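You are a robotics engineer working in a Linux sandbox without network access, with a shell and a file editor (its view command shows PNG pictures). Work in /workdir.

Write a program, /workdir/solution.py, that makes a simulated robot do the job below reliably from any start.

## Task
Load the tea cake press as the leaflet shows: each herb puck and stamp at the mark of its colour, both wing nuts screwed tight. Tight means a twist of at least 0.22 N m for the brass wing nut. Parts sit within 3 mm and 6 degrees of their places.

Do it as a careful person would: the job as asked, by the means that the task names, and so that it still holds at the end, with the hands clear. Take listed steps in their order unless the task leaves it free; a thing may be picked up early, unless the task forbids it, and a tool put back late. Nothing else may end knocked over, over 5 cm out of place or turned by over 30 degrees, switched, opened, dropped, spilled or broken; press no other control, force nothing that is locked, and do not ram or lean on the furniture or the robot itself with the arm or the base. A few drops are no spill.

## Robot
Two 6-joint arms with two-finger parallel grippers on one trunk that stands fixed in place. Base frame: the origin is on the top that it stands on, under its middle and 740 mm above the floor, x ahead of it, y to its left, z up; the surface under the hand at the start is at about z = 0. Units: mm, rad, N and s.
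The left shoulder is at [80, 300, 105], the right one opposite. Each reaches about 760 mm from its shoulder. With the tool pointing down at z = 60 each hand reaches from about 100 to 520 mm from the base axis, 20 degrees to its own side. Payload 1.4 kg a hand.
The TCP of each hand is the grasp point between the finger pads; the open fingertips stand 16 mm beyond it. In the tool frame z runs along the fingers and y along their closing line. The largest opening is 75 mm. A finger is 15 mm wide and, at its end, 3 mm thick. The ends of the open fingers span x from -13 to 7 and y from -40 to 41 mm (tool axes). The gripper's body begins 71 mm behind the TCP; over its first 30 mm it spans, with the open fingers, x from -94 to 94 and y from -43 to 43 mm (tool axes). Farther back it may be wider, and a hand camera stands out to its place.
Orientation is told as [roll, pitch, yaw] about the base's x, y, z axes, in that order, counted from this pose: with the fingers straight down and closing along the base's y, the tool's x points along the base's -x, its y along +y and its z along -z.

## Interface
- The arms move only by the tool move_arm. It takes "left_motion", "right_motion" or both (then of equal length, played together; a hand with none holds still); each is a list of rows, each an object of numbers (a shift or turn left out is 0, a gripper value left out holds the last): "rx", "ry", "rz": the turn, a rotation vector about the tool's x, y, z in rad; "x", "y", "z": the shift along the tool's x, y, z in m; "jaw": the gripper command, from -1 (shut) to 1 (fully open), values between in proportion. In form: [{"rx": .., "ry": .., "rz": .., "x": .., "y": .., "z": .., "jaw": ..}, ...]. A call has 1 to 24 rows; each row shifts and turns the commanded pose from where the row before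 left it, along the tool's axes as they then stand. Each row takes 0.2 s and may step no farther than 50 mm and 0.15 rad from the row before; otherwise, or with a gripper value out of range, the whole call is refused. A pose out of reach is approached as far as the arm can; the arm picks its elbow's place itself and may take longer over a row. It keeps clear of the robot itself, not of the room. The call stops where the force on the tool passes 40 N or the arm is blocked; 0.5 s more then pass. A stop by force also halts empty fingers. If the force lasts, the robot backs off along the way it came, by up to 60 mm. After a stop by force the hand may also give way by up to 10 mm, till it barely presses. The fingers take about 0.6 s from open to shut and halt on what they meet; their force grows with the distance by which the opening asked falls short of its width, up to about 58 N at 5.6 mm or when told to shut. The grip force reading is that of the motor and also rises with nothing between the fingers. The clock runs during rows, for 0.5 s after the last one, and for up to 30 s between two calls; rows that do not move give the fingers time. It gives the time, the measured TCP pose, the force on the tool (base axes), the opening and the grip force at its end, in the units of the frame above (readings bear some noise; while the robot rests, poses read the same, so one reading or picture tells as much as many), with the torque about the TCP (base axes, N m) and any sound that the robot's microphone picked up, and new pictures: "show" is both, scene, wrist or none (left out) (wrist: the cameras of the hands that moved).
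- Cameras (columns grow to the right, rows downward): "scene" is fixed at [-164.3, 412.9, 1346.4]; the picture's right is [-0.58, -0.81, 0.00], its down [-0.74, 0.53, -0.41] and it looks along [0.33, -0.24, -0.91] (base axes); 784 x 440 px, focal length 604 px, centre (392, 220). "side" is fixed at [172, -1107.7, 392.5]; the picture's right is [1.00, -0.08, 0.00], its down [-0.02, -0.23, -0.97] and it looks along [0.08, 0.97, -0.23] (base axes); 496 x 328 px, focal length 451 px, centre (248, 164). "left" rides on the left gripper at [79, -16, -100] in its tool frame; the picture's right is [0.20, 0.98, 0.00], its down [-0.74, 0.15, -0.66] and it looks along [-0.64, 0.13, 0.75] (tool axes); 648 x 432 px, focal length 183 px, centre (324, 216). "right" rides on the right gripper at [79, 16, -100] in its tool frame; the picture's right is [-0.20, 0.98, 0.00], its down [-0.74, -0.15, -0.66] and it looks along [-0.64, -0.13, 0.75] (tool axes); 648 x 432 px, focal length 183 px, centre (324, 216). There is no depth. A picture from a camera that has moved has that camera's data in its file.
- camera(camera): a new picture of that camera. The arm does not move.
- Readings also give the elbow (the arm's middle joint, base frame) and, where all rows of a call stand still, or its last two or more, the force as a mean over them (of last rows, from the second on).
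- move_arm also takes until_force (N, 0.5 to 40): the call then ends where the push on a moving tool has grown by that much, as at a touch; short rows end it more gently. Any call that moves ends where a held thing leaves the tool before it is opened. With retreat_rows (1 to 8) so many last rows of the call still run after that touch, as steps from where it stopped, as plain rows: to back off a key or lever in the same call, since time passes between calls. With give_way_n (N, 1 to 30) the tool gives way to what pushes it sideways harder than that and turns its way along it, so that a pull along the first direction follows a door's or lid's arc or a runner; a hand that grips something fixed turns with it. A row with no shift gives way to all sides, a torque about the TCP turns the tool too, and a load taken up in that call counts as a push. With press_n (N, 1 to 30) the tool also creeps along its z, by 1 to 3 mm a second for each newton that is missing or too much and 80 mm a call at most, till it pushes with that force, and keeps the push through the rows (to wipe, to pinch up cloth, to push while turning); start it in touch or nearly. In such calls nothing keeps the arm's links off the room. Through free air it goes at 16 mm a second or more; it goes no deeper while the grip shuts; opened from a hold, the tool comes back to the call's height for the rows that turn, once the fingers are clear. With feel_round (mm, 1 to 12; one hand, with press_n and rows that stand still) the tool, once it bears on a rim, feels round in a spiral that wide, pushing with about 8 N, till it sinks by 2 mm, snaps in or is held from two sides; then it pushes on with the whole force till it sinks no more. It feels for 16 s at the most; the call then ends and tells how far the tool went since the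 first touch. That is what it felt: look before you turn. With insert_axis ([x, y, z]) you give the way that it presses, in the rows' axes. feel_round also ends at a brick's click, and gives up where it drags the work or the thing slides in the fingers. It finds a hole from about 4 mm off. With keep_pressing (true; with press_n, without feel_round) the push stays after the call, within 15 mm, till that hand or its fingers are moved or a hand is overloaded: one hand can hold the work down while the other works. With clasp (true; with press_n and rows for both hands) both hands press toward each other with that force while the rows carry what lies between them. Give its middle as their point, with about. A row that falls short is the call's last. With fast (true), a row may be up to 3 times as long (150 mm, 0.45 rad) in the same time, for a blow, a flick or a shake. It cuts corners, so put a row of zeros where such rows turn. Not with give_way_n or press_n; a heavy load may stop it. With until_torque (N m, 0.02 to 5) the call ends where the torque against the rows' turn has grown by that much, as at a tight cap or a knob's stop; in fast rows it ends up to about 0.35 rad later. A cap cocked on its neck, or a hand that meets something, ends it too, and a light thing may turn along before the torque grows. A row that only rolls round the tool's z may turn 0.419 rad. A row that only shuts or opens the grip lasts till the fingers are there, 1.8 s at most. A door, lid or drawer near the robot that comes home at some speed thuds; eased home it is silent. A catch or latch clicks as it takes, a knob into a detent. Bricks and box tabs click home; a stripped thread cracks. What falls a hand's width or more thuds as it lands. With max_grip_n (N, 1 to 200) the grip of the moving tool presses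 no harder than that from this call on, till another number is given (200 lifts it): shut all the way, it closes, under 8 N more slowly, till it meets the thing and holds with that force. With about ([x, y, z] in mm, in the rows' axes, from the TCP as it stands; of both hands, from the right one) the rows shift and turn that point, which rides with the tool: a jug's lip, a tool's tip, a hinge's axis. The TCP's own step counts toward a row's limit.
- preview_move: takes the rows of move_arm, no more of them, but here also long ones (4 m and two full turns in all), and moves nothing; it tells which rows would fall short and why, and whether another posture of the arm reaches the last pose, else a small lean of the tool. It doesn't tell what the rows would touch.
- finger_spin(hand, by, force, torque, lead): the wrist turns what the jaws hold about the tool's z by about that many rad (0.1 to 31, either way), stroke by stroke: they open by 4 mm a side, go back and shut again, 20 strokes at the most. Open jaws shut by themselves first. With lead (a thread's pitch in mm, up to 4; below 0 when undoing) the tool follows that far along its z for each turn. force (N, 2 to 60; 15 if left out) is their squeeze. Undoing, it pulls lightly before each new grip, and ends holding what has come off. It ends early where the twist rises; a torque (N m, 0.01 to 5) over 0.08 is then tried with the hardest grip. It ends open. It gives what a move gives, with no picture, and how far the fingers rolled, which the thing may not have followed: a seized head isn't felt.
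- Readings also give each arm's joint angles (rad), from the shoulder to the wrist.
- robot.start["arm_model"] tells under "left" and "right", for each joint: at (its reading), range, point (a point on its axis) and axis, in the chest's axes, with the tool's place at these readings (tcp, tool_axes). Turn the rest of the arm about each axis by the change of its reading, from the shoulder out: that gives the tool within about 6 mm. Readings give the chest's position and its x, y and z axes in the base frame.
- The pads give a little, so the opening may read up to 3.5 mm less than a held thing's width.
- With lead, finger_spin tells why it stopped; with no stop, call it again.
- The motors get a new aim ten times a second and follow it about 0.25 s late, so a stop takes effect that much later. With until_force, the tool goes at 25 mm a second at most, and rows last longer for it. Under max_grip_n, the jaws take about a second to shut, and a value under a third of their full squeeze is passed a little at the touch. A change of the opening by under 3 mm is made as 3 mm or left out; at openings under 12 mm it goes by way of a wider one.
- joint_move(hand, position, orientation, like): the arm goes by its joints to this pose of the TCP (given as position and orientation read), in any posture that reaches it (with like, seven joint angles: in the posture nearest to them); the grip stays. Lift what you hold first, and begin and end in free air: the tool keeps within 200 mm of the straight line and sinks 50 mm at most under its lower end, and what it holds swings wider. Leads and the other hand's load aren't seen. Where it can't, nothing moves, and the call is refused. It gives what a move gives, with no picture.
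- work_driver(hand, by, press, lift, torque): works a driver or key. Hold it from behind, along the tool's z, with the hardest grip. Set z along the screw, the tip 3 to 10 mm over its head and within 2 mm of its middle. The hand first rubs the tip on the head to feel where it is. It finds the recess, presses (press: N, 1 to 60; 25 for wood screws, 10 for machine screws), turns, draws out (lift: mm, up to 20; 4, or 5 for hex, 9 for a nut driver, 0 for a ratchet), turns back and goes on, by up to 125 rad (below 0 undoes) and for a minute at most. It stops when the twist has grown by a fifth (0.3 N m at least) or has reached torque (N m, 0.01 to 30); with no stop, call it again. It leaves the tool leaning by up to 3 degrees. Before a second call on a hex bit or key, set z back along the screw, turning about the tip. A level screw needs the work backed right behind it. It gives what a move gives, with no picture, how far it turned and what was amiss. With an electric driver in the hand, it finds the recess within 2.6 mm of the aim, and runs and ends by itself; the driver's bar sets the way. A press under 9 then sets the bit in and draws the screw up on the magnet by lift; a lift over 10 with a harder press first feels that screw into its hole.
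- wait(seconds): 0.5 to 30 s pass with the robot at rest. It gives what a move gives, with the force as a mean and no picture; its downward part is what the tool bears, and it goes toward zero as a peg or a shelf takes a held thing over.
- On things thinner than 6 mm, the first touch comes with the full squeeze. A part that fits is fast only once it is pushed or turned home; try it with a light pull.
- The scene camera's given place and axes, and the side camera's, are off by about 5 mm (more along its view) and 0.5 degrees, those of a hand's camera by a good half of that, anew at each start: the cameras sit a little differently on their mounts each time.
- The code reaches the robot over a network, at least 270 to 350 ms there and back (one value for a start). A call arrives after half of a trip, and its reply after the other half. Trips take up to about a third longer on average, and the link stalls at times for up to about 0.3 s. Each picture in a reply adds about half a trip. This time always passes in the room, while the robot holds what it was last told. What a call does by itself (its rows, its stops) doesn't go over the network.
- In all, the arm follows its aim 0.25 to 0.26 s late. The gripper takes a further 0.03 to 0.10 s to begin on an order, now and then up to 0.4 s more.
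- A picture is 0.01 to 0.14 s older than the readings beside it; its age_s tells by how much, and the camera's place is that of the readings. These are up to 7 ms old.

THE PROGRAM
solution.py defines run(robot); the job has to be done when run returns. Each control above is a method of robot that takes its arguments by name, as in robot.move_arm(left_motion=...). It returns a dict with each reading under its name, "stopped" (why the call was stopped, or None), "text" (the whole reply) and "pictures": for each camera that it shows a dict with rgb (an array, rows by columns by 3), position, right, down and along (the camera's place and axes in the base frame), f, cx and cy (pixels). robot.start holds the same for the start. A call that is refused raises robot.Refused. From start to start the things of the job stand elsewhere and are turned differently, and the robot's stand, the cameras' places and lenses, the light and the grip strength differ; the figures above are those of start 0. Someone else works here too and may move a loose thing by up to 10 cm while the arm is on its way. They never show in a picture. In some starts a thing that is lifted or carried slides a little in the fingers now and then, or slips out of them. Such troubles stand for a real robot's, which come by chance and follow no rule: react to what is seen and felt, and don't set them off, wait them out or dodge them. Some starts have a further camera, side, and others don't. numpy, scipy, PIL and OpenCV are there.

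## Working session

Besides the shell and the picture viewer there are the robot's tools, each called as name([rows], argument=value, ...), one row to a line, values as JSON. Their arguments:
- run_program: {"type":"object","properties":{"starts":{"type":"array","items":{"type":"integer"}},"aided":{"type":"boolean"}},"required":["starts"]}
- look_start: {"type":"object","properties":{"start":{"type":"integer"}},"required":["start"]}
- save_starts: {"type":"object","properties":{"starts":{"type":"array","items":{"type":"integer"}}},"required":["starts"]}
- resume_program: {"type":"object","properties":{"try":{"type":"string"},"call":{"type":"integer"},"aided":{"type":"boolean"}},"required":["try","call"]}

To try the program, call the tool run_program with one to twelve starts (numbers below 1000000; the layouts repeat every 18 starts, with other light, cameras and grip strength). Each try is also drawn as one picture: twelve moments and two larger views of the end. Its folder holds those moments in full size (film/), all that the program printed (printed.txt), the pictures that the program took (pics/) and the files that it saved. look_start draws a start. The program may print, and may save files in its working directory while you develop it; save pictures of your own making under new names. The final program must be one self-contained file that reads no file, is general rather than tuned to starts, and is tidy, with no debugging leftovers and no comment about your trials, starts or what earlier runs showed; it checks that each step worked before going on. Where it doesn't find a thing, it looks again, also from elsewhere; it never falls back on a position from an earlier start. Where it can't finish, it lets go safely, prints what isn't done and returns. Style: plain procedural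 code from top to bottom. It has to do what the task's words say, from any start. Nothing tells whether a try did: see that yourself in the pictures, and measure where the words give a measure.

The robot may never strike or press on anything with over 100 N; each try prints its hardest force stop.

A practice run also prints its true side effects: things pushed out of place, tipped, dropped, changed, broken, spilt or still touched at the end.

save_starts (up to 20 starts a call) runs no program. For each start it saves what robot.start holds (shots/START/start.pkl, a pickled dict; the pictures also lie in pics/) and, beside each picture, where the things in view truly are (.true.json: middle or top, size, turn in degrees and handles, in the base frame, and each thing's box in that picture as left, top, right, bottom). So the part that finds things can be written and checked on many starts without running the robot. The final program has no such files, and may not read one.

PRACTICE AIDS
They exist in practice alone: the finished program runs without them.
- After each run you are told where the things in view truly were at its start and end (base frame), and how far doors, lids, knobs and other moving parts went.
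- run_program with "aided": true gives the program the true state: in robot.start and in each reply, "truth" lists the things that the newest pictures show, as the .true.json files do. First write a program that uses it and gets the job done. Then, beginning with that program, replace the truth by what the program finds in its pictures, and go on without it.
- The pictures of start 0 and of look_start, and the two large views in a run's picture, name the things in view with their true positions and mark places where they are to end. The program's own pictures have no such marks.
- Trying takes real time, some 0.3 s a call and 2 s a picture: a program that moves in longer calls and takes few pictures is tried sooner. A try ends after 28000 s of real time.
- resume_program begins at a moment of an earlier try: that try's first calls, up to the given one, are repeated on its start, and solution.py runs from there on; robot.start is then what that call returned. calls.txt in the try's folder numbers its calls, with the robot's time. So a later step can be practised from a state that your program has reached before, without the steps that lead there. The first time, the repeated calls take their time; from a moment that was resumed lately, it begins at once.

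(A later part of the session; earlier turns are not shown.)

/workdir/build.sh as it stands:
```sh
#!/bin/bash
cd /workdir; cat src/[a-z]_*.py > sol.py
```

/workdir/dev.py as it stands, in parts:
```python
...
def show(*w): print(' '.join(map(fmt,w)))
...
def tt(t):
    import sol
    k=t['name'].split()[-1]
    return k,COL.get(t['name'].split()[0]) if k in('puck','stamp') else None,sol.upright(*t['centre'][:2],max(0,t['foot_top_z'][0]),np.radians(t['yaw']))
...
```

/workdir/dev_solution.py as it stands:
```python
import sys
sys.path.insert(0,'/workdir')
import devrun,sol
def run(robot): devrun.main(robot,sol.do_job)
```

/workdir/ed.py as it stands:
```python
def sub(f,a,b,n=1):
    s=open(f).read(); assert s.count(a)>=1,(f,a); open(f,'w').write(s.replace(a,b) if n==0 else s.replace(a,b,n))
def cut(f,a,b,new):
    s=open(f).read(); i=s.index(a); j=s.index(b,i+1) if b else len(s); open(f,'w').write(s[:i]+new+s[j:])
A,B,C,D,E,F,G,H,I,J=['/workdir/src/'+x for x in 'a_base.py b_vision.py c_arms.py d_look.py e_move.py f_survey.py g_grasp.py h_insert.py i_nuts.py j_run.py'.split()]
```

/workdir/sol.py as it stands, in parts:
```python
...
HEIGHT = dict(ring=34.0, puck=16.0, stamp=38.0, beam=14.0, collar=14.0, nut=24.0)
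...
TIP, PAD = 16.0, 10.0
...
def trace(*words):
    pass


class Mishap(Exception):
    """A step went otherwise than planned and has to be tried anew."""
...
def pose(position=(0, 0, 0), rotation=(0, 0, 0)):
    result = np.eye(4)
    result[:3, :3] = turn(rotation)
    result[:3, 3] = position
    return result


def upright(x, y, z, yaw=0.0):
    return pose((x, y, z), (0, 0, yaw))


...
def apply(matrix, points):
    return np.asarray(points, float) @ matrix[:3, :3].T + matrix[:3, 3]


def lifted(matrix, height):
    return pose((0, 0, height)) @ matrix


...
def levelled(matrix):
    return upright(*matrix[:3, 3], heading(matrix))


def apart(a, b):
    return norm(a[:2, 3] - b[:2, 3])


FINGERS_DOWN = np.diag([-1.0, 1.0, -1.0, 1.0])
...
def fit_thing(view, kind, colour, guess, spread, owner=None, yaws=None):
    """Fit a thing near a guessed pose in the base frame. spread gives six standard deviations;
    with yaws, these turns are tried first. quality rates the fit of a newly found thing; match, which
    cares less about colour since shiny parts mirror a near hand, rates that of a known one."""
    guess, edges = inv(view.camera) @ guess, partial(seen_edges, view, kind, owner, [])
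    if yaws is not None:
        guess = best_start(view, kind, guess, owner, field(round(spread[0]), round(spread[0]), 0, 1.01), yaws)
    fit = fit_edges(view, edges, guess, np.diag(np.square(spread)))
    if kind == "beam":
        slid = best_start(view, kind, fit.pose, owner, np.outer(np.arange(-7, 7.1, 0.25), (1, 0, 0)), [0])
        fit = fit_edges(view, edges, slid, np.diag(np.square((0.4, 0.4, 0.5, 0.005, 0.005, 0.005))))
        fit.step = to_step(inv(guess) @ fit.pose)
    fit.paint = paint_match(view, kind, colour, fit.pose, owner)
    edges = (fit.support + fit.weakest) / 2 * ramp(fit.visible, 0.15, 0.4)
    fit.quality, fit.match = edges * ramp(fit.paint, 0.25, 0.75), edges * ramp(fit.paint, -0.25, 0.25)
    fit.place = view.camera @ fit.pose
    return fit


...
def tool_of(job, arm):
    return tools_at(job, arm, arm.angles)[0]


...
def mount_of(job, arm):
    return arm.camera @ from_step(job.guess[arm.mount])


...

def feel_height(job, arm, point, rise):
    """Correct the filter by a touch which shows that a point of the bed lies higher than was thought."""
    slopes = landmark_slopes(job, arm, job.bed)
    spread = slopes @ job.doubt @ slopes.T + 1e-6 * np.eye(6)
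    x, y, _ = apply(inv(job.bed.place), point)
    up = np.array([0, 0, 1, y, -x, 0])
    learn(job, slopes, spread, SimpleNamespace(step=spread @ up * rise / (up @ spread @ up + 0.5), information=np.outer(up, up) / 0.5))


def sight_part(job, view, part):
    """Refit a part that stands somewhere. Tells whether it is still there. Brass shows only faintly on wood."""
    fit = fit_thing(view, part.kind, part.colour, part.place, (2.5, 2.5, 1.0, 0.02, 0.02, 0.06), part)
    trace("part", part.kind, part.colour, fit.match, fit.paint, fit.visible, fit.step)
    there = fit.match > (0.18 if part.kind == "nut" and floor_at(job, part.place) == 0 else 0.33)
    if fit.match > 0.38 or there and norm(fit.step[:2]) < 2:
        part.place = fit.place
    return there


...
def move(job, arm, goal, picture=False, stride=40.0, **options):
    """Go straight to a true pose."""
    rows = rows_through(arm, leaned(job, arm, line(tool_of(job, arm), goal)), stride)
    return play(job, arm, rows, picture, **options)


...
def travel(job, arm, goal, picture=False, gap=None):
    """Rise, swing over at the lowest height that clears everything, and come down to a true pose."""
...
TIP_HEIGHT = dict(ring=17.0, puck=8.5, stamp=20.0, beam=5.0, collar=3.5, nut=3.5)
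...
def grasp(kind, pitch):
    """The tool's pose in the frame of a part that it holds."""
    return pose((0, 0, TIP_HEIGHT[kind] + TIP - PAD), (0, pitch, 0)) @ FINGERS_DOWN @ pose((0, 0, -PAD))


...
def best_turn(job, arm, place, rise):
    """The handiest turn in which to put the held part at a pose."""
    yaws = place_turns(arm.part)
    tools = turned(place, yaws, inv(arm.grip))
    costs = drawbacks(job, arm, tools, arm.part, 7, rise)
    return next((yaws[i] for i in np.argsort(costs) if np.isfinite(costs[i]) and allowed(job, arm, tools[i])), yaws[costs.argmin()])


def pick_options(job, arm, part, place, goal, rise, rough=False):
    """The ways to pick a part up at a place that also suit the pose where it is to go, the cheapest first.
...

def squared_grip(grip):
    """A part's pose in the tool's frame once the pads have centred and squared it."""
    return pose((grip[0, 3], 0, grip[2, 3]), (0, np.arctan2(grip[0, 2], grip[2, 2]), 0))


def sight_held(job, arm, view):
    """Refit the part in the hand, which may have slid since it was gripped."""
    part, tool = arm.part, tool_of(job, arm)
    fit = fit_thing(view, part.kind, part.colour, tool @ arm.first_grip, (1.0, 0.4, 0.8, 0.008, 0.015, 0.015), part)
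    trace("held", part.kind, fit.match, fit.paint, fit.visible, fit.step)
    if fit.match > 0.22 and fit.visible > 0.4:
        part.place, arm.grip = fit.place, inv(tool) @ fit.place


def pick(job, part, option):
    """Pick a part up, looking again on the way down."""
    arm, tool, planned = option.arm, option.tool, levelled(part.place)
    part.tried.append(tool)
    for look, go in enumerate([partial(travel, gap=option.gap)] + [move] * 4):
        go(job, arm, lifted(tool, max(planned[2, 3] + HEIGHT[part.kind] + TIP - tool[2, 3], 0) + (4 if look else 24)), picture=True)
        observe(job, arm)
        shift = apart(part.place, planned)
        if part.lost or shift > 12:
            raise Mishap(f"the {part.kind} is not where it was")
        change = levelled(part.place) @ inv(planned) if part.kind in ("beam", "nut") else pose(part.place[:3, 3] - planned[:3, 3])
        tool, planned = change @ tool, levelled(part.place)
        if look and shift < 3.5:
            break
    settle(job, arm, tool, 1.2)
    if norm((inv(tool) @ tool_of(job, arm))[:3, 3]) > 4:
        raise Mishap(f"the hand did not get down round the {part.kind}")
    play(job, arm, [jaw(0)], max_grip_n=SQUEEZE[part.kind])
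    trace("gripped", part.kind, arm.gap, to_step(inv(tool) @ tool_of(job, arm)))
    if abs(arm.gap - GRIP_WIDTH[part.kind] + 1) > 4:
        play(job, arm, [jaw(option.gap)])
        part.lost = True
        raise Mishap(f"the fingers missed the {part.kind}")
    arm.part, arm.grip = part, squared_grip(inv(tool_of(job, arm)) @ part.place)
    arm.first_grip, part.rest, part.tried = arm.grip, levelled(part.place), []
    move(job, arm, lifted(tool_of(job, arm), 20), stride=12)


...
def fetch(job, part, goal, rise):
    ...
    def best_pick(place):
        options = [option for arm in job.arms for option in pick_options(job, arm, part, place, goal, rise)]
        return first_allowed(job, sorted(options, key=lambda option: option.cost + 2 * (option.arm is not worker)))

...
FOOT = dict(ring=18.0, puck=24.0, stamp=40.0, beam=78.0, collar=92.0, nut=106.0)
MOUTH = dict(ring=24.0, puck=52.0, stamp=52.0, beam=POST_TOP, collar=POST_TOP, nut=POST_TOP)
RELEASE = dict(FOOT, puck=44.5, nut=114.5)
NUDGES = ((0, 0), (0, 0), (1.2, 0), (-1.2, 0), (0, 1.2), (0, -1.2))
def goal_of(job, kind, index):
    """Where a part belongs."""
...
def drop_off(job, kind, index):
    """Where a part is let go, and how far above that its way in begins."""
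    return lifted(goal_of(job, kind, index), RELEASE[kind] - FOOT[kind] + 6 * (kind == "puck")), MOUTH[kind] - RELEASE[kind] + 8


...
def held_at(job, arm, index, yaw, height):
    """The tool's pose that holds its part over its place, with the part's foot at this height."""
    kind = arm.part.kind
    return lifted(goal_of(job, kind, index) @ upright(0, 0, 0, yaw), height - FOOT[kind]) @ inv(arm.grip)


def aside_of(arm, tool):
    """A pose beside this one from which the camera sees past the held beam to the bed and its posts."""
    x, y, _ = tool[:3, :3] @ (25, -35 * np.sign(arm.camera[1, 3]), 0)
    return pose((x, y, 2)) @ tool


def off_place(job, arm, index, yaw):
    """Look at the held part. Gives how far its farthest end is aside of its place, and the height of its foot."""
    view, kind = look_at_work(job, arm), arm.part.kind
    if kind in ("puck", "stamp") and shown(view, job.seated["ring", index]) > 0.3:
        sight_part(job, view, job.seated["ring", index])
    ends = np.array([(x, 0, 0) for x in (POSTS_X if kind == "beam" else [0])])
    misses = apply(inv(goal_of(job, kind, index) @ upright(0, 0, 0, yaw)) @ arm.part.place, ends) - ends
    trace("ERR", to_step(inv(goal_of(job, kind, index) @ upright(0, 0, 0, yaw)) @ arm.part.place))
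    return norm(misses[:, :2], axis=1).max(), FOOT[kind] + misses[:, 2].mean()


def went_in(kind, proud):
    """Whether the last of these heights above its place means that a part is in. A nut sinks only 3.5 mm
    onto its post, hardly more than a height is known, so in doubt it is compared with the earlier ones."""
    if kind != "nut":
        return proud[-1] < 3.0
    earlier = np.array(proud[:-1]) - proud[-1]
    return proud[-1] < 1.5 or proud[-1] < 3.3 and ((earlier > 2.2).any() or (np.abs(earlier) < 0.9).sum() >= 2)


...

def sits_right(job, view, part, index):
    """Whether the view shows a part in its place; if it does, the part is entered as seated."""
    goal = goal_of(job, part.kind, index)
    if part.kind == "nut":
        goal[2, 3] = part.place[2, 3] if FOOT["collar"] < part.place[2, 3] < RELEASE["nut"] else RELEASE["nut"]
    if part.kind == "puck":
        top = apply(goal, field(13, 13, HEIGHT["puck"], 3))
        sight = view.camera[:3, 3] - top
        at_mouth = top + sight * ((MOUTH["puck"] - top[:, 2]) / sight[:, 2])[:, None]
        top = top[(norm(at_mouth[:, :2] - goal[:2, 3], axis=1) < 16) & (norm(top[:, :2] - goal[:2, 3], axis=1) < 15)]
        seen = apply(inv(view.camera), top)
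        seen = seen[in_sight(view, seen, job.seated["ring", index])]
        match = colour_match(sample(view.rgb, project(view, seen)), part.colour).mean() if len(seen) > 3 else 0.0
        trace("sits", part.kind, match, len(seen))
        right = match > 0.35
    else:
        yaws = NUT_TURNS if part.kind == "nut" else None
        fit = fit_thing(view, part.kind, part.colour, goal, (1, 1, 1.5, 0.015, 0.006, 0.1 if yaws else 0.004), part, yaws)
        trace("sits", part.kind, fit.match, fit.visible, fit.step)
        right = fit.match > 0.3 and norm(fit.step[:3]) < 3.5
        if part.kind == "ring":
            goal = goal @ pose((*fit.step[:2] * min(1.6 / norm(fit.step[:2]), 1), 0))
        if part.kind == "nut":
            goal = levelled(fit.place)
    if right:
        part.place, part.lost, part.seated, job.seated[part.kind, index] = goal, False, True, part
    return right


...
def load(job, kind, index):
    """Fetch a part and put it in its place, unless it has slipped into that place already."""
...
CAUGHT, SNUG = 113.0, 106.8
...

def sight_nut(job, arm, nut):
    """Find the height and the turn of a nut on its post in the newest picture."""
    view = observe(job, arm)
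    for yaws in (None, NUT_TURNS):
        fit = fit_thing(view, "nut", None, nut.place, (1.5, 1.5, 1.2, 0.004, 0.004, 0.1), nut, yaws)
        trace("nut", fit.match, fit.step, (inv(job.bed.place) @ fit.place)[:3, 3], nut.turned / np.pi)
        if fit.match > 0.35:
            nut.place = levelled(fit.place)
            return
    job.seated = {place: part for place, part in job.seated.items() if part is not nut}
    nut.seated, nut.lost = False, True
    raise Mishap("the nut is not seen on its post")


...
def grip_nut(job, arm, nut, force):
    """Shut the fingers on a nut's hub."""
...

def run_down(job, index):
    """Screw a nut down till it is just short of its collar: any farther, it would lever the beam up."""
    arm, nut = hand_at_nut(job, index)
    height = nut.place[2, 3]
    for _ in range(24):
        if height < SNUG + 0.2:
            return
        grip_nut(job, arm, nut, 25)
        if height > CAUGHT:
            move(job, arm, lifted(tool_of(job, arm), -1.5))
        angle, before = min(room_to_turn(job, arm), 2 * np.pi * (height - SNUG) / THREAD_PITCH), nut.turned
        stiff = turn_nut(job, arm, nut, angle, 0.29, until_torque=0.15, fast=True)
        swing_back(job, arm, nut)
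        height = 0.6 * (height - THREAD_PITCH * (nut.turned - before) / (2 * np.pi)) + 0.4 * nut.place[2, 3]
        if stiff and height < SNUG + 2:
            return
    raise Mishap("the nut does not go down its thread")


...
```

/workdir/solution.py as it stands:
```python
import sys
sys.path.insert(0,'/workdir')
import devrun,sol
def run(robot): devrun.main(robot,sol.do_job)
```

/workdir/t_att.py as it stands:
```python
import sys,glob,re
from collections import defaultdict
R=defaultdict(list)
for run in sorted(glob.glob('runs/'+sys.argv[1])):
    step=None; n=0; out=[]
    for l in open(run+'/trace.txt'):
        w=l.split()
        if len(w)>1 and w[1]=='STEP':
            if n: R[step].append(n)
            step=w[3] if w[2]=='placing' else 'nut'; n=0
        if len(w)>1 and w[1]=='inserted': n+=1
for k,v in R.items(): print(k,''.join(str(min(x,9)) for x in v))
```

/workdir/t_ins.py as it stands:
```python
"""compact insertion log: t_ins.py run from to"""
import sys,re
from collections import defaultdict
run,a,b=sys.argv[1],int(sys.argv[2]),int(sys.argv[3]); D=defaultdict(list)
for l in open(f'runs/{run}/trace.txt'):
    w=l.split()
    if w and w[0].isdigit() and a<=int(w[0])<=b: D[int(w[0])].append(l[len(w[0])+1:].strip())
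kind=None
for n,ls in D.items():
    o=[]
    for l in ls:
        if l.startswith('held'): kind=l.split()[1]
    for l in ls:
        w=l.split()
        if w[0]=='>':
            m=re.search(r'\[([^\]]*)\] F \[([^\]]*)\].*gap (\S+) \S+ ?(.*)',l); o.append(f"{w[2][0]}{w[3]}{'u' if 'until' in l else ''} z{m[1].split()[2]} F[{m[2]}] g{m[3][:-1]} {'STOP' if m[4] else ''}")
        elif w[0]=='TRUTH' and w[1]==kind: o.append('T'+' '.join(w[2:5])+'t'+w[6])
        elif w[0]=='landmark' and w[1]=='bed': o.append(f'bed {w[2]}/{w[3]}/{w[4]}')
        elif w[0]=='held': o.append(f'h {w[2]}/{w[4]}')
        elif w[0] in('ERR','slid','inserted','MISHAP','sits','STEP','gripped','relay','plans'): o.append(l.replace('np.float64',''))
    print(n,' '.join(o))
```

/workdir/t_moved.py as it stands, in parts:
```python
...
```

View /workdir/v/a.png

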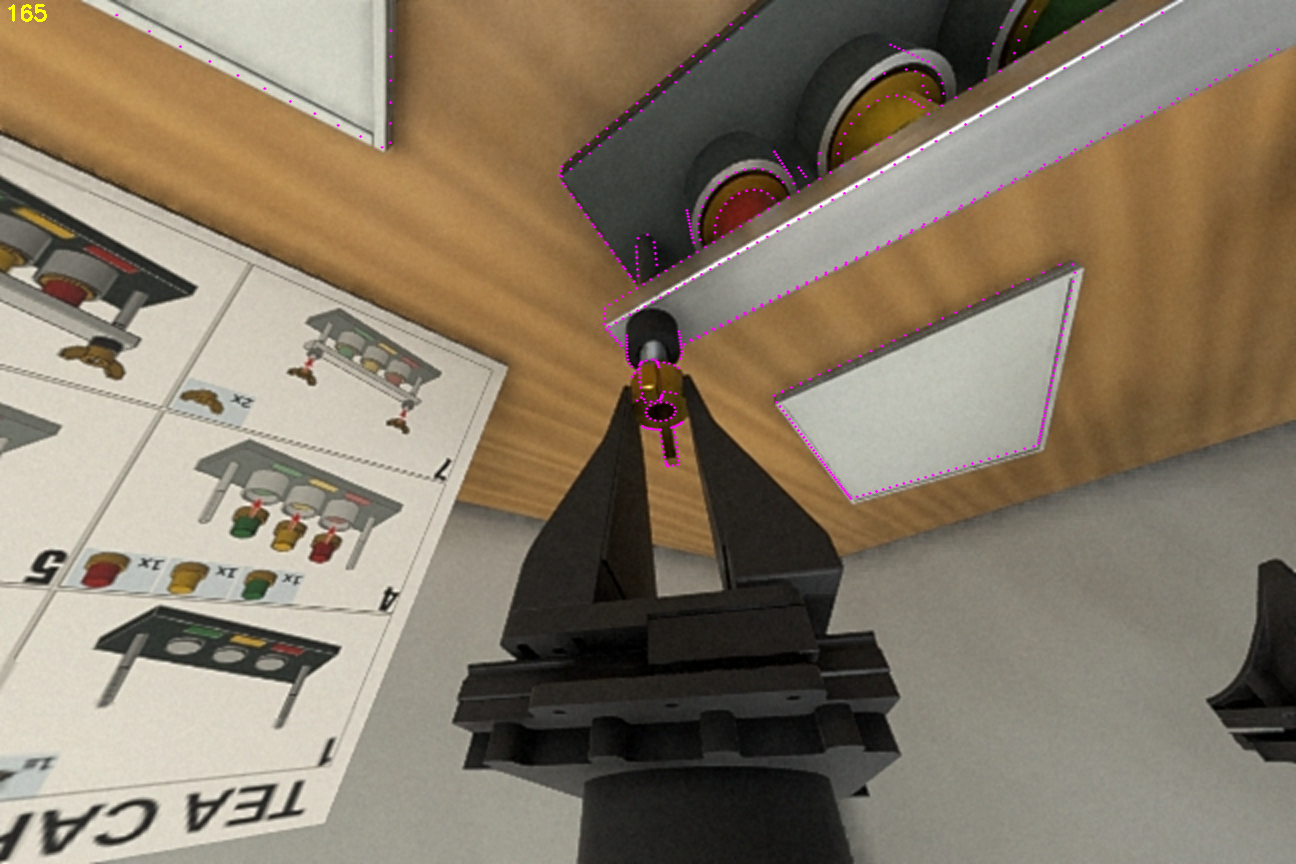

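```bash
cd /workdir; cat > t_bias.py <<'E'
import sys,glob,re,pickle,sol
from sol import *
from dev import *
from collections import defaultdict
R=defaultdict(list)
for run in sorted(sum((glob.glob('runs/'+g) for g in sys.argv[1:]),[])):
    L=pickle.load(open(run+'/log.pkl','rb')); by={r['call'][0]:r for r in L}; bed=None; errs={}
    for l in open(run+'/trace.txt'):
        w=l.split()
        if len(w)>2 and w[1]=='held': kind=w[2]
        if len(w)>2 and w[1]=='ERR': errs[int(w[0])]=kind
    first=set()
    for r in L:
        n=r['call'][0]
        for t in r.get('truth',[]):
            if 'bed' in t['name']: bed=tt(t)[2]
        if n in errs and n+1 in by and 'until_force' not in r['call'][2] and 'until_force' in by[n+1]['call'][2]:
            job=pickle.loads(by[n+1]['job']); arm=[a for a in job.arms if a.part is not None][0]
            if any(arm.part.kind==k and abs(n-m)<20 and apart(arm.part.place,p)<10 for k,m,p in [(a,b,np.array(c).reshape(4,4)) for a,b,c in first]): continue
            first.add((arm.part.kind,n,tuple(arm.part.place.ravel())))
            T=[t for t in r['truth'] if tt(t)[0]==arm.part.kind and apart(tt(t)[2],arm.part.place)<22]
            if not T: continue
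            t=max(T,key=lambda t:t['centre'][2]); true=apply(inv(bed),np.array(t['centre'])-(0,0,HEIGHT[arm.part.kind]/2))
            est=(inv(job.bed.place)@arm.part.place)[:3,3]; cam=(inv(job.bed.place)@tool_of(job,arm)@mount_of(job,arm))[:3,3]
            ray=est-cam; u=ray[:2]/norm(ray[:2]); e=est-true
            R[arm.part.kind].append((e[:2]@u,e[0]*u[1]-e[1]*u[0],e[2],norm(ray[:2])/ray[2],arm.hand=='right'))
for k,v in R.items():
    v=np.array(v); show(k,len(v),'mean',v[:,:3].mean(0),'sd',v[:,:3].std(0),'z range',np.percentile(v[:,2],[0,5,95,100]),'slope',np.polyfit(v[:,2],v[:,0],1)[0],'ray',v[:,3].mean(),'resid',np.std(v[:,0]-v[:,2]*v[:,3]),np.mean(v[:,0]-v[:,2]*v[:,3]),'z L/R',v[v[:,4]==0,2].mean(),v[v[:,4]==1,2].mean() if v[:,4].any() else '')
E
python t_bias.py '025_*' '022_*'
```

```text
ring 52 mean [0.2 0.2 0.0] sd [0.5 0.5 0.4] z range [-0.8 -0.6 0.7 0.8] slope -0.31 ray -0.64 resid 0.54 0.26 z L/R 0.04 
puck 51 mean [0.5 0.1 -1.0] sd [0.7 0.5 0.5] z range [-2.0 -1.8 -0.3 0.5] slope -0.08 ray -0.70 resid 0.79 -0.12 z L/R -0.95 
stamp 52 mean [0.1 0.0 -0.2] sd [1.0 0.6 1.0] z range [-2.9 -1.3 1.2 4.3] slope -0.54 ray -0.74 resid 0.79 -0.13 z L/R -0.41 0.09
beam 16 mean [-0.1 0.5 -0.3] sd [1.3 0.9 2.0] z range [-3.4 -3.0 2.4 3.9] slope 0.18 ray -0.75 resid 2.17 -0.40 z L/R -0.29 
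collar 31 mean [0.4 0.2 -0.5] sd [1.2 0.6 1.3] z range [-5.4 -2.5 1.0 1.5] slope 0.02 ray -1.08 resid 1.99 -0.05 z L/R -0.49 -0.49
nut 32 mean [-0.2 0.0 0.3] sd [1.1 0.7 0.9] z range [-1.9 -0.9 2.0 2.6] slope -0.54 ray -0.94 resid 0.94 0.16 z L/R 0.22 0.65
```

```bash
cd /workdir; python t_att.py '025_*'; python t_ins.py 025_start65 124 131 | cut -c1-200; python t_ins.py 025_start65 150 158 | cut -c1-200; python t_moved.py 025_start65 | grep -v "(0," | head -20
```

```text
ring 111111111111111111111111111111111111
puck 111111111111111111111111111111111111
stamp 111111111111111111111811121111111111
beam 111113112111
collar 41111111111111111114111
nut 111113111111111111811
124 l2 z66.4 F[1.6 -2.8 0.7] g45.8  bed 0.63/0.26/1.60
125 l2 z47.8 F[1.4 -4.7 0.2] g45.8 
126 l1 z45.0 F[1.9 -1.7 0.7] g45.8 
127 l1 z45.9 F[-0.3 1.6 0.5] g26.2  gripped stamp 26.20 [0.8 0.2 -0.3 | -0.1 0.2 -0.1]
128 l2 z64.4 F[-0.4 0.3 -2.5] g26.2 
129 l20 z152.7 F[0.1 -1.1 -0.8] g0.0 STOP MISHAP the stamp slipped out of the fingers
130 l1 z170.9 F[-1.5 2.3 -2.0] g0.0 
131 l24 z169.7 F[2.1 -0.4 0.6] g0.0 
150 l9 z65.2 F[0.3 -0.5 0.9] g38.1 
151 l2 z41.9 F[-0.8 0.3 1.9] g38.1 
152 l1 z28.9 F[0.1 -0.2 -0.3] g38.1 
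153 l1 z28.9 F[0.8 0.6 0.1] g38.1 
154 l1 z29.0 F[-0.6 -0.9 0.2] g27.6  gripped beam 27.60 [0.1 -0.2 0.6 | -0.1 -0.0 0.1]
155 l2 z48.4 F[-0.7 -0.2 -4.9] g27.6 
156 l21 z112.4 F[-1.3 0.1 -1.1] g0.0 STOP MISHAP the beam slipped out of the fingers
157 l1 z112.1 F[0.9 1.0 -0.7] g11.9 
158 l2 z171.8 F[-2.2 -2.1 -1.7] g11.9 
(92, 'move_arm') red stamp [ 223. -133.   27.] tilt 0 yaw -98.0 d 63 hand 60
(93, 'move_arm') red stamp [ 212. -132.   27.] tilt 0 yaw -96.0 d 11 hand 70
(129, 'move_arm') green stamp [309. -48.  27.] tilt 0 yaw -11.0 d 5 hand 45
```

```bash
cd /workdir; python - <<'E'
from ed import *
cut(D,"def feel_height","def sight_part","")
cut(H,"def went_in","def sits_right",'''def went_in(kind, heights, bias):
    """Whether the last of these heights of a part's foot means that it is in. A nut sinks only 3.5 mm
    onto its post, hardly more than a height is known; in doubt, it is in if it sinks no deeper wherever it is tried."""
    if heights[-1] - bias < RELEASE[kind] + min(0.45 * (MOUTH[kind] - RELEASE[kind]), 6):
        return True
    return kind == "nut" and len(heights) > 2 and np.ptp(heights) < 1.2 and heights[-1] < MOUTH[kind] - 0.2


def insert(job, arm, index):
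    """Line the held part up over its place and slide it down till it is home. Where it comes to rest
    on the mouth instead, its height shows by how much the camera misjudges it along its line of sight."""
    part, kind = arm.part, arm.part.kind
    yaw, heights, bias = best_turn(job, arm, *drop_off(job, kind, index)), [], np.zeros(3)
    over = held_at(job, arm, index, yaw, MOUTH[kind] + 14)
    travel(job, arm, aside_of(arm, over) if kind == "beam" else over, picture=True)
    off_place(job, arm, index, yaw, bias)
    for nudge in NUDGES:
        for _ in range(3):
            move(job, arm, pose(bias) @ held_at(job, arm, index, yaw, MOUTH[kind] + (6 if kind == "beam" else 4)), picture=True)
            if off_place(job, arm, index, yaw, bias)[0] < 0.8:
                break
        if job.bed.missed:
            raise Mishap("the press bed is not where it was")
        home = pose(bias + (*nudge, 0)) @ held_at(job, arm, index, yaw, RELEASE[kind] - 2)
        move(job, arm, home, picture=True, stride=8, until_force=12)
        aside, height = off_place(job, arm, index, yaw, bias)
        trace("inserted", aside, height - RELEASE[kind], bias)
        heights.append(height)
        if aside < 4.5 and went_in(kind, heights, bias[2]):
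            return
        if -2.5 < np.median(heights) - MOUTH[kind] < 6:
            sight = (tool_of(job, arm) @ mount_of(job, arm) - part.place)[:3, 3]
            bias = sight / sight[2] * (0.7, 0.7, 1) * (np.median(heights) - MOUTH[kind])
    raise Mishap(f"the {kind} did not go in")


''')
sub(H,"def off_place(job, arm, index, yaw):","def off_place(job, arm, index, yaw, bias):")
sub(H,'''    misses = apply(inv(goal_of(job, kind, index) @ upright(0, 0, 0, yaw)) @ arm.part.place, ends) - ends
''','''    misses = apply(arm.part.place, ends) - apply(goal_of(job, kind, index) @ upright(0, 0, 0, yaw), ends)
''')
sub(H,"return norm(misses[:, :2], axis=1).max(), FOOT","return norm((misses - bias)[:, :2], axis=1).max(), FOOT")
sub(G,"options = [option for arm in job.arms for option in pick_options(job, arm, part, place, goal, rise)]",
 'options = [option for arm in ([worker] if part.kind == "nut" else job.arms)\n                   for option in pick_options(job, arm, part, place, goal, rise)]')
E
./build.sh; grep -n "inserted" runs/025_start*/trace.txt | awk '{print $1,$3,$4}' | awk '$3>3.5' | sed 's/runs.025_start//; s/.trace.txt:[0-9]*//' | tr '\n' ';'
```

```text
44:171 0.16 21.56;44:174 0.41 21.14;44:176 0.80 21.79;49:258 0.53 3.58;51:127 6.54 44.62;53:87 0.15 3.86;53:90 0.34 4.39;53:95 0.24 3.80;53:97 0.95 3.53;53:99 0.48 3.83;53:114 0.60 10.23;54:102 6.03 12.21;59:134 0.54 19.10;59:137 1.03 22.38;59:139 0.58 20.59;59:166 0.37 6.64;59:168 0.16 6.75;59:170 0.60 7.90;59:174 0.44 7.37;59:176 0.20 7.56;59:178 0.95 6.00;59:192 0.93 5.94;
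```

```bash
cd /workdir; python t_ins.py 025_start44 168 180 | cut -c1-200; python t_ins.py 025_start59 131 142 | cut -c1-200; python t_ins.py 025_start51 123 134 | cut -c1-200
```

```text
168 r24 z178.7 F[-0.9 -4.0 -2.8] g20.9 
169 r7 z160.2 F[0.0 3.7 1.1] g20.9  T[-102.4 1.9 141.0]t2 bed 0.76/0.56/8.05 h 0.06/0.68 ERR [-0.7 -0.3 43.7 | -0.2 -0.5 0.0]
170 r2 z147.2 F[0.8 2.7 0.8] g20.9  T[-102.4 1.9 128.0]t1 bed 0.77/0.57/1.63 h 0.03/0.62 ERR [-0.3 -0.0 30.6 | -0.3 -0.3 -0.0]
171 r7u z137.5 F[-1.0 -3.5 -1.7] g20.9 STOP T[-102.4 1.9 119.0]t1 bed 0.78/0.55/3.92 h 0.03/0.62 ERR [-0.2 -0.1 21.6 | -0.0 -0.3 0.0] inserted 0.16 21.56
172 r2 z146.0 F[0.0 -5.1 -2.8] g20.9  T[-103.7 4.6 127.0]t1 bed 0.78/0.57/2.30 h 0.04/0.72 ERR [2.0 0.6 30.2 | -0.0 0.0 0.0]
173 r2 z144.5 F[-0.4 2.3 1.3] g20.9  T[-102.8 2.8 125.0]t1 bed 0.76/0.57/1.16 h 0.06/0.60 ERR [-0.2 0.0 28.1 | -0.2 0.3 0.0]
174 r5u z137.2 F[-1.2 -2.9 0.2] g20.9 STOP T[-102.8 2.8 118.0]t2 bed 0.78/0.57/0.42 h 0.03/0.74 ERR [0.3 0.3 21.1 | 0.1 -0.5 0.0] inserted 0.41 21.14
175 r2 z145.3 F[-1.1 -2.6 -1.6] g20.9  T[-102.4 1.9 126.0]t1 bed 0.77/0.55/2.13 h 0.04/0.62 ERR [-0.6 -0.2 29.3 | 0.0 0.0 0.1]
176 r5u z137.7 F[-0.5 -3.3 -0.9] g20.9 STOP T[-102.4 1.9 119.0]t1 bed 0.78/0.55/2.70 h 0.01/0.74 ERR [-0.0 -0.8 21.8 | 0.1 0.1 0.0] inserted 0.80 21.79
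177 r2 z146.1 F[-0.8 -2.7 -0.7] g20.9  T[-101.9 3.2 127.0]t1 bed 0.77/0.57/1.91 h 0.05/0.65 ERR [0.5 -0.6 30.1 | 0.1 -0.0 -0.0]
178 r2 z146.5 F[0.4 -2.8 -0.6] g20.9  T[-101.5 2.3 127.0]t1 bed 0.77/0.57/3.47 h 0.05/0.65 ERR [0.1 -1.4 30.4 | -0.3 0.4 -0.1]
179 r2 z144.8 F[0.0 3.2 1.2] g20.9  T[-102.4 1.9 125.0]t1 bed 0.76/0.57/0.31 h 0.06/0.65 ERR [-0.9 -0.1 28.4 | -0.1 0.0 -0.1]
180 r5u z113.8 F[0.9 0.6 0.9] g20.9  T[-102.5 -0.3 94.0]t0 bed 0.76/0.58/0.58 h 0.00/0.00 ERR [-2.2 0.1 -2.8 | -0.3 0.6 -0.0] inserted 2.19 -2.77
131 l2 z47.4 F[-0.8 3.8 -1.0] g20.7 
132 l19 z149.1 F[2.1 -0.8 0.6] g20.7  T[-100.3 -1.0 135.0]t0 bed 0.72/0.51/3.53 h 0.54/0.60 ERR [2.0 0.7 39.6 | 0.1 0.4 0.5]
133 l2 z140.3 F[1.1 -0.1 0.9] g20.7  T[-101.0 0.9 126.0]t0 bed 0.73/0.47/0.75 h 0.53/0.60 ERR [0.4 0.6 30.8 | 0.1 0.0 0.1]
134 l7u z129.1 F[-2.1 1.8 -2.0] g20.7 STOP T[-101.9 0.5 115.0]t0 bed 0.75/0.46/2.62 h 0.62/0.60 ERR [0.2 -0.5 19.1 | -0.3 0.1 0.1] inserted 0.54 19.10
135 l2 z138.7 F[-2.8 1.3 -1.5] g20.7  T[-101.0 0.9 125.0]t0 bed 0.72/0.50/1.37 h 0.53/0.60 ERR [0.6 0.7 29.5 | 0.1 -0.3 -0.4]
136 l2 z139.6 F[0.2 1.2 -1.0] g20.7  T[-102.3 1.4 126.0]t0 bed 0.72/0.47/1.39 h 0.48/0.60 ERR [0.1 -0.7 30.4 | 0.1 -0.2 0.1]
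137 l7u z131.5 F[-2.8 1.9 0.3] g20.7 STOP T[-101.4 1.8 118.0]t0 bed 0.75/0.46/0.98 h 0.60/0.60 ERR [-0.7 0.7 22.4 | 0.1 0.7 0.2] inserted 1.03 22.38
138 l2 z137.5 F[-0.1 0.6 0.0] g20.7  T[-101.9 0.5 124.0]t0 bed 0.73/0.47/0.78 h 0.44/0.60 ERR [0.3 -0.5 28.7 | 0.0 -0.4 0.0]
139 l5u z130.0 F[-1.2 2.1 -0.1] g20.7 STOP T[-101.9 0.5 116.0]t1 bed 0.73/0.46/1.00 h 0.59/0.60 ERR [0.4 -0.4 20.6 | 0.4 0.1 0.1] inserted 0.58 20.59
140 l2 z137.9 F[-1.2 0.9 -1.2] g20.7  T[-102.3 1.4 124.0]t0 bed 0.73/0.50/1.35 h 0.45/0.60 ERR [0.2 -0.8 29.1 | 0.0 -0.4 0.0]
141 l2 z138.7 F[1.7 -0.7 0.2] g20.7  T[-102.3 1.4 125.0]t0 bed 0.73/0.47/1.20 h 0.48/0.60 ERR [0.2 -0.6 29.6 | -0.0 -0.4 -0.0]
142 l5u z108.1 F[1.5 0.7 1.3] g20.7  T[-101.0 0.9 95.0]t0 bed 0.77/0.35/3.28 h 0.00/0.00 ERR [0.2 0.6 -0.5 | -0.3 -0.0 0.0] inserted 0.67 -0.46
123 l9u z105.0 F[0.5 0.4 1.9] g27.3 STOP T[-0.9 0.4 77.0]t1 bed 0.96/0.44/2.99 h 0.62/0.47 ERR [-4.6 -0.1 2.2 | -0.5 -0.1 0.0] inserted 4.60 2.18
124 l3 z148.0 F[-2.1 1.6 -3.3] g27.3  T[2.2 0.0 120.0]t0 bed 0.95/0.33/4.66 h 0.55/0.56 ERR [3.0 -1.4 46.3 | 0.1 -0.9 -0.2]
125 l2 z146.8 F[1.3 -0.7 -1.3] g27.3  T[1.8 1.4 119.0]t0 bed 0.94/0.33/0.90 h 0.73/0.52 ERR [-4.7 0.4 44.5 | 0.3 -0.1 -0.1]
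126 l2 z147.9 F[0.0 0.5 -2.3] g27.3  T[6.2 1.4 120.0]t1 bed 0.94/0.32/0.54 h 0.57/0.56 ERR [6.2 0.2 46.4 | -0.4 -0.3 0.1]
127 l9u z145.6 F[-2.1 1.6 -2.4] g27.3 STOP T[6.2 1.4 118.0]t1 bed 0.95/0.32/3.19 h 0.62/0.54 ERR [6.5 0.5 44.6 | -0.2 -0.6 0.1] inserted 6.54 44.62
128 l2 z146.6 F[-0.9 0.9 -3.0] g27.3  T[0.9 1.8 118.0]t1 bed 0.94/0.33/1.62 h 0.73/0.52 ERR [-5.8 0.2 44.7 | 0.6 0.3 -0.1]
129 l2 z148.9 F[-1.8 0.7 -3.0] g27.3  T[3.6 0.5 120.0]t1 bed 0.95/0.33/2.92 h 0.62/0.54 ERR [4.7 -0.3 47.5 | -0.6 -0.0 -0.1]
130 l2 z147.7 F[1.7 -0.5 -1.6] g27.3  T[1.3 0.5 119.0]t1 bed 0.95/0.33/3.07 h 0.36/0.54 ERR [1.8 -0.4 46.4 | 0.2 -0.1 0.0]
131 l9u z104.8 F[-1.5 1.2 0.4] g27.3 STOP T[0.4 0.9 78.0]t1 bed 0.97/0.44/0.46 h 0.58/0.44 ERR [-0.1 -0.0 1.9 | -0.6 0.5 0.1] inserted 0.31 1.86
132 l1 z105.0 F[-0.6 0.4 0.7] g35.4  T[-0.0 -0.0 78.0]t0
133 l3 z151.7 F[-2.1 0.5 -1.6] g35.4  bed 0.66/0.71/1.01 sits beam 0.52 0.73 [-4.3 -0.2 3.9 | 0.5 0.4 0.0]
134 l21 z171.7 F[-2.2 2.0 -1.3] g75.0  bed 0.40/0.81/3.74 sits beam 0.81 0.78 [1.0 0.6 -0.6 | -2.5 -0.6 -0.0] STEP placing collar 1 332.20 plans 4.50
```

```bash
cd /workdir; python - <<'E'
from ed import *
sub(H,'''        if -2.5 < np.median(heights) - MOUTH[kind] < 6:
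            sight = (tool_of(job, arm) @ mount_of(job, arm) - part.place)[:3, 3]
            bias = sight / sight[2] * (0.7, 0.7, 1) * (np.median(heights) - MOUTH[kind])
''','''        if abs(max(heights) - MOUTH[kind]) < 6:
            sight = (tool_of(job, arm) @ mount_of(job, arm) - part.place)[:3, 3]
            bias = sight / sight[2] * (0.6, 0.6, 1) * (max(heights) - MOUTH[kind])
''')
sub(H,"stride=8, until_force=12)",'stride=8, until_force=20 if heights and kind != "puck" else 12)')
sub(G,'''    """The tool's pose in the frame of a part that it holds."""
    return pose((0, 0, TIP_HEIGHT[kind] + TIP - PAD), (0, pitch, 0)) @ FINGERS_DOWN @ pose((0, 0, -PAD))
''','''    """The tool's pose in the frame of a part that it holds. The beam is held so that one hole shows in the picture."""
    pads = (-14 if kind == "beam" else 0, 0, TIP_HEIGHT[kind] + TIP - PAD)
    return pose(pads, (0, pitch, 0)) @ FINGERS_DOWN @ pose((0, 0, -PAD))
''')
sub(B,"np.outer(np.arange(-7, 7.1, 0.25), (1, 0, 0))","np.outer(np.arange(-3 * spread[0], 3 * spread[0], 0.25), (1, 0, 0))")
sub(G,'''    trace("held", part.kind, fit.match, fit.paint, fit.visible, fit.step)
''','''    trace("held", part.kind, fit.match, fit.paint, fit.visible, fit.step)
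    if fit.match < 0.5 and fit.visible > 0.4:
        slid = fit_thing(view, part.kind, part.colour, tool @ arm.first_grip, (3.0, 0.4, 3.0, 0.008, 0.08, 0.015), part)
        trace("slid", part.kind, slid.match, slid.step)
        if slid.match > max(fit.match + 0.15, 0.35):
            fit, arm.first_grip = slid, inv(tool) @ slid.place
''')
sub(G,'''    arm.part, arm.grip = part, squared_grip(inv(tool_of(job, arm)) @ part.place)
    arm.first_grip, part.rest, part.tried = arm.grip, levelled(part.place), []
''','''    part.rest, part.tried = levelled(part.place), []
    take_hold(job, arm, part)
''')
cut(G,"def squared_grip","def sight_held",'''def take_hold(job, arm, part):
    """Enter a part as held: the pads have centred and squared it."""
    grip = inv(tool_of(job, arm)) @ part.place
    arm.part, arm.grip = part, pose((grip[0, 3], 0, grip[2, 3]), (0, np.arctan2(grip[0, 2], grip[2, 2]), 0))
    arm.first_grip = arm.grip


''')
sub(I,'''    job.seated = {place: part for place, part in job.seated.items() if part is not nut}
    nut.seated, nut.lost = False, True
''','''    unseat(job, nut)
    nut.lost = True
''')
sub(I,'''def sight_nut''','''def unseat(job, nut):
    job.seated, nut.seated = {place: part for place, part in job.seated.items() if part is not nut}, False


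def sight_nut''')
sub(I,'''    height = nut.place[2, 3]
    for _ in range(24):
        if height < SNUG + 0.2:
            return
        grip_nut(job, arm, nut, 25)
''','''    height = first_height = nut.place[2, 3]
    for stroke in range(24):
        if height < SNUG + 0.2:
            return
        grip_nut(job, arm, nut, 25)
        if stroke == 8 and height > max(first_height - 2.5, CAUGHT - 2):
            take_off(job, arm, nut)
''')
sub(I,'''def run_down''','''def take_off(job, arm, nut):
    """Lift a gripped nut that does not go down off its post, unless a light pull shows that its thread holds."""
    tool = tool_of(job, arm)
    take_hold(job, arm, nut)
    if not move(job, arm, lifted(tool, 12), stride=4, until_force=12):
        unseat(job, nut)
        raise Mishap("the nut has not caught its thread")
    arm.part = None
    move(job, arm, tool)


def run_down''')
E
./build.sh; cp dev_solution.py solution.py
```

```text
(no output)
```

run_program(starts=[44,65], aided=true)

```text
start 44: the program ran to its end; ended at 977 s after 440 calls; force stops 0; side effects: none; picture: runs/026_start44/film.png
truly, at the start (base frame, mm): press bed middle [218.0, 80.0, 59.0], turned -25.0 degrees; mould ring middle [181.0, 445.0, 25.0], turned -90.0 degrees; hawthorn puck middle [246.0, 297.0, 16.0], turned 17.0 degrees; red stamp middle [271.0, -236.0, 27.0], turned -73.0 degrees; mould ring middle [179.0, 340.0, 25.0], turned -1.0 degrees; chrysanthemum puck middle [259.0, 429.0, 16.0], turned -37.0 degrees; yellow stamp middle [299.0, -317.0, 27.0], turned -86.0 degrees; mould ring middle [172.0, 255.0, 25.0], turned -56.0 degrees; mint puck middle [252.0, 362.0, 16.0], turned -90.0 degrees; green stamp middle [265.0, -142.0, 27.0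], turned 82.0 degrees; press beam middle [314.0, 362.0, 15.0], turned -90.0 degrees; black collar middle [169.0, -218.0, 15.0], turned -9.0 degrees; black collar middle [278.0, -356.0, 15.0], turned 4.0 degrees; brass wing nut middle [176.0, -133.0, 20.0], turned 167.0 degrees; brass wing nut middle [207.0, -307.0, 20.0], turned -130.0 degrees; stamp board middle [243.0, -240.0, 6.0], turned -86.0 degrees
truly, at the end (base frame, mm): press bed middle [218.0, 80.0, 59.0], turned -25.0 degrees; mould ring middle [217.0, 80.0, 35.0], turned 156.0 degrees; hawthorn puck middle [168.0, 103.0, 32.0], turned -49.0 degrees; red stamp middle [169.0, 102.0, 59.0], turned -123.0 degrees; mould ring middle [169.0, 103.0, 35.0], turned -107.0 degrees; chrysanthemum puck middle [217.0, 79.0, 32.0], turned -72.0 degrees; yellow stamp middle [217.0, 80.0, 59.0], turned -30.0 degrees; mould ring middle [267.0, 57.0, 35.0], turned -103.0 degrees; mint puck middle [266.0, 57.0, 32.0], turned 146.0 degrees; green stamp middle [267.0, 57.0, 58.0], turned 101.0 degrees; press beam middle [218.0, 80.0, 85.0], turned 155.0 degrees; black collar middle [126.0, 123.0, 99.0], turned 4.0 degrees; black collar middle [311.0, 37.0, 98.0], turned 123.0 degrees; brass wing nut middle [310.0, 37.0, 117.0], turned 4.0 degrees; brass wing nut middle [125.0, 123.0, 118.0], turned 64.0 degrees; mould board middle [241.0, 362.0, 6.0], turned -90.0 degrees
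Mishap at 280 s: the stamp is not where it was.
Mishap at 352 s: the left arm was stopped on its way (out of reach).
Mishap at 406 s: the fingers missed the collar.
Mishap at 427 s: the fingers missed the collar.
The press is loaded and both wing nuts are tight.
calls 440 pics 158 real 1010 s cpu 64 clock 977.0

start 65: the program ran to its end; ended at 985 s after 494 calls; force stops 0; side effects: none; picture: runs/026_start65/film.png
truly, at the start (base frame, mm): press bed middle [171.0, 103.0, 59.0], turned 179.0 degrees; mould ring middle [208.0, 464.0, 25.0], turned -101.0 degrees; hawthorn puck middle [247.0, 287.0, 16.0], turned -101.0 degrees; red stamp middle [286.0, -140.0, 27.0], turned -98.0 degrees; mould ring middle [202.0, 400.0, 25.0], turned 154.0 degrees; chrysanthemum puck middle [278.0, 450.0, 16.0], turned -101.0 degrees; yellow stamp middle [304.0, -202.0, 27.0], turned 108.0 degrees; mould ring middle [177.0, 300.0, 25.0], turned -101.0 degrees; mint puck middle [262.0, 369.0, 16.0], turned -101.0 degrees; green stamp middle [306.0, -44.0, 27.0], turned -18.0 degrees; press beam middle [323.0, 357.0, 15.0], turned -101.0 degrees; black collar middle [156.0, -145.0, 15.0], turned -50.0 degrees; black collar middle [245.0, -234.0, 15.0], turned -67.0 degrees; brass wing nut middle [202.0, -83.0, 20.0], turned -139.0 degrees; brass wing nut middle [144.0, -269.0, 14.0], turned 36.0 degrees; press leaflet middle [503.0, -133.0, 133.0], turned -91.0 degrees
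truly, at the end (base frame, mm): press bed middle [171.0, 103.0, 59.0], turned 179.0 degrees; mould ring middle [118.0, 104.0, 35.0], turned -160.0 degrees; hawthorn puck middle [225.0, 102.0, 32.0], turned -103.0 degrees; red stamp middle [225.0, 102.0, 59.0], turned -37.0 degrees; mould ring middle [171.0, 104.0, 35.0], turned -48.0 degrees; chrysanthemum puck middle [172.0, 103.0, 32.0], turned 162.0 degrees; yellow stamp middle [171.0, 104.0, 59.0], turned 53.0 degrees; mould ring middle [225.0, 102.0, 35.0], turned 116.0 degrees; mint puck middle [118.0, 105.0, 32.0], turned 127.0 degrees; green stamp middle [118.0, 104.0, 59.0], turned 41.0 degrees; press beam middle [171.0, 103.0, 85.0], turned 178.0 degrees; black collar middle [70.0, 105.0, 98.0], turned -140.0 degrees; black collar middle [273.0, 99.0, 99.0], turned 17.0 degrees; brass wing nut middle [273.0, 101.0, 118.0], turned 62.0 degrees; brass wing nut middle [69.0, 106.0, 117.0], turned -143.0 degrees; mould board middle [251.0, 371.0, 6.0], turned -101.0 degrees
Mishap at 925 s: the nut is not seen on its post.
Mishap at 934 s: the nut is not seen on its post.
Mishap at 941 s: the nut is not seen on its post.
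Mishap at 950 s: the nut is not seen on its post.
Mishap at 960 s: the nut is not seen on its post.
Mishap at 967 s: the nut is not seen on its post.
Mishap at 976 s: the nut is not seen on its post.
Stopped: the same step went wrong seven times. Not done: tightening nut 2 to 0.45 N m and the 1 steps after it.
calls 494 pics 158 real 1041 s cpu 69 clock 984.5
```

```bash
cd /workdir; grep MISHAP runs/026_start44/trace.txt; grep MISHAP runs/026_start65/trace.txt | head -2; grep -h "out of reach" runs/026_start44/trace.txt | cut -c1-260; n=$(grep MISHAP runs/026_start65/trace.txt | head -1 | cut -d' ' -f1); awk -v n=$n '$1>=n-4 && $1<=n+4' runs/026_start65/trace.txt | cut -c1-150
```

```text
128 MISHAP the stamp is not where it was
159 MISHAP the left arm was stopped on its way (out of reach)
184 MISHAP the fingers missed the collar
194 MISHAP the fingers missed the collar
469 MISHAP the nut is not seen on its post
473 MISHAP the nut is not seen on its post
159 > move_arm left 19  [163.1 -214.5 158.2] F [-0.6 3.3 -0.8] Mz 0.00 gap 39.50 0.10  left hand out of reach, approached as far as the arm can: row 15 (row 15: the arm would meet the other arm; short by 25.0 mm and 0.105 rad)
159 MISHAP the left arm was stopped on its way (out of reach)
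165 > move_arm left 1  [149.7 -231.9 35.9] F [0.0 0.3 0.8] Mz 0.00 gap 39.50 0.10  left hand out of reach, approached as far as the arm can: row 1 (row 1: the arm would meet the other arm; short by 4.0 mm and 0.0 rad)
465 > move_arm left 1  [271.4 101.9 125.9] F [-0.5 1.8 -0.4] Mz -0.02 gap 59.80 0.00 
465 TRUTH collar [-102.1 2.2 92.0] tilt 0 yaw 17.00
465 TRUTH nut [-102.0 0.2 106.0] tilt 0 yaw 62.00
466 > move_arm left 10 {'fast': True} [273.7 99.1 126.7] F [1.5 -0.1 -0.3] Mz 0.04 gap 59.80 0.10 
466 TRUTH collar [-102.1 2.2 92.0] tilt 0 yaw 17.00
466 TRUTH nut [-102.0 0.2 106.0] tilt 0 yaw 62.00
466 landmark bed 0.65 0.27 6.09 [0.1 0.2 -1.3 | 0.0 -0.4 0.0]
466 nut 0.57 [0.1 0.8 0.7 | -0.0 0.0 4.6] [-101.7 0.7 107.2] 11.53
466 STEP tightening nut 2 to 0.45 N m 912.50
467 > move_arm left 12  [66.3 106.3 145.0] F [0.1 -1.5 1.3] Mz -0.06 gap 59.80 0.00 
467 TRUTH collar [101.0 -0.2 91.0] tilt 0 yaw -140.00
467 TRUTH nut [102.0 -1.2 105.0] tilt 0 yaw -143.00
467 landmark bed 0.65 0.32 4.79 [-1.7 0.6 0.1 | 0.0 0.0 0.2]
467 nut 0.34 [0.1 -0.5 0.1 | -0.0 -0.0 -11.7] [101.9 0.9 104.5] 12.52
467 nut 0.52 [-0.2 -0.4 0.9 | -0.0 0.0 3.4] [102.8 1.2 105.3] 12.52
468 > move_arm left 24  [65.3 129.0 171.3] F [-0.3 0.0 -1.1] Mz 0.02 gap 59.80 0.10 
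469 > move_arm left 8  [69.0 106.6 126.2] F [-1.0 1.1 -0.9] Mz -0.01 gap 59.80 0.00 
469 TRUTH collar [101.0 -0.2 91.0] tilt 0 yaw -140.00
469 TRUTH nut [102.0 -1.2 105.0] tilt 0 yaw -143.00
469 landmark bed 0.58 0.23 5.72 [1.7 2.9 -0.1 | 0.5 -0.1 -0.3]
469 nut 0.19 [-0.1 0.6 -0.3 | 0.0 0.0 -0.4] [102.3 1.6 105.0] 12.52
469 nut 0.21 [0.2 0.4 -0.2 | -0.0 -0.0 0.6] [102.2 1.6 105.1] 12.52
469 MISHAP the nut is not seen on its post
470 > move_arm left 2  [70.8 108.5 171.8] F [-0.2 2.9 -2.4] Mz 0.00 gap 59.80 0.10 
471 > move_arm left 7  [64.9 109.0 172.0] F [0.1 0.5 -0.2] Mz -0.02 gap 74.90 0.00 
471 landmark bed 0.67 0.38 5.28 [-0.2 1.0 0.9 | 0.1 0.3 -0.5]
471 sits nut 0.31 0.91 [-0.0 0.4 0.5 | -0.2 0.0 1.4]
472 > move_arm left 7  [67.7 109.3 149.9] F [-0.8 -1.6 1.2] Mz 0.03 gap 59.80 0.00 
472 TRUTH nut [102.0 -1.2 105.0] tilt 0 yaw -143.00
472 landmark bed 0.62 0.22 5.59 [0.5 2.0 -1.1 | 0.4 -0.1 0.2]
472 nut 0.40 [-0.0 0.3 -0.4 | -0.1 -0.0 -0.9] [101.6 1.5 105.4] 12.52
473 > move_arm left 5  [70.5 106.1 127.5] F [-0.2 -1.5 1.5] Mz 0.02 gap 59.80 0.00 
473 TRUTH collar [101.0 -0.2 91.0] tilt 0 yaw -140.00
473 TRUTH nut [102.0 -1.2 105.0] tilt 0 yaw -143.00
473 landmark bed 0.59 0.23 0.75 [0.0 0.4 -0.0 | 0.1 0.0 0.0]
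473 nut 0.24 [-0.1 -0.3 0.2 | -0.0 0.0 -0.1] [101.7 1.2 105.6] 12.52
473 nut 0.24 [0.3 0.3 0.4 | 0.0 0.0 1.2] [101.5 1.1 105.8] 12.52
473 MISHAP the nut is not seen on its post
```

```bash
cd /workdir; cat t_crop.py; python t_crop.py 026_start65:473:n 026_start65:467:n 026_start65:466:n
```

```text
"""t_crop.py run:call ... ; crops with the overlay as believed BEFORE the picture (b) or after (default)"""
import sys,pickle,cv2,sol
from sol import *
from dev import *
tiles=[]; logs={}
for a in sys.argv[1:]:
    run,n,*f=a.split(':'); n=int(n)
    if run not in logs: logs[run]={r['call'][0]:r for r in pickle.load(open(f'runs/{run}/log.pkl','rb'))}
    by=logs[run]; r=dict(by[n]); r['pictures']={k:dict(q,rgb=cv2.imdecode(q['rgb'],1)) for k,q in r['pictures'].items()}
    job=pickle.loads(by[n if 'b' in f else n+1]['job']); job.reply=r
    if 'b' in f: note(job,r)
    arm=[a for a in job.arms if a.hand in r['pictures']][0]
    v=hand_view(job,arm); rgb=r['pictures'][arm.hand]['rgb']; z=5
    im=np.uint8(np.clip((rgb/255)**0.75*300,0,255))
    im=overlay(job,v,im,z) if 'n' not in f else cv2.resize(im[:,:,::-1],None,fx=z,fy=z,interpolation=cv2.INTER_CUBIC)
    c=project(v,apply(inv(mount_of(job,arm)),[[0,0,16]]))[0]*z
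    x,y=int(c[0]),int(c[1]); t=im[max(y-190,0):y+170,x-180:x+180].copy()
    t=cv2.resize(t,(360,360)); cv2.putText(t,a[-9:],(5,20),0,.6,(0,255,255),2); tiles.append(t)
while len(tiles)%4: tiles.append(tiles[0]*0)
cv2.imwrite('v/a.png',np.vstack([np.hstack(tiles[i:i+4]) for i in range(0,len(tiles),4)]))
```

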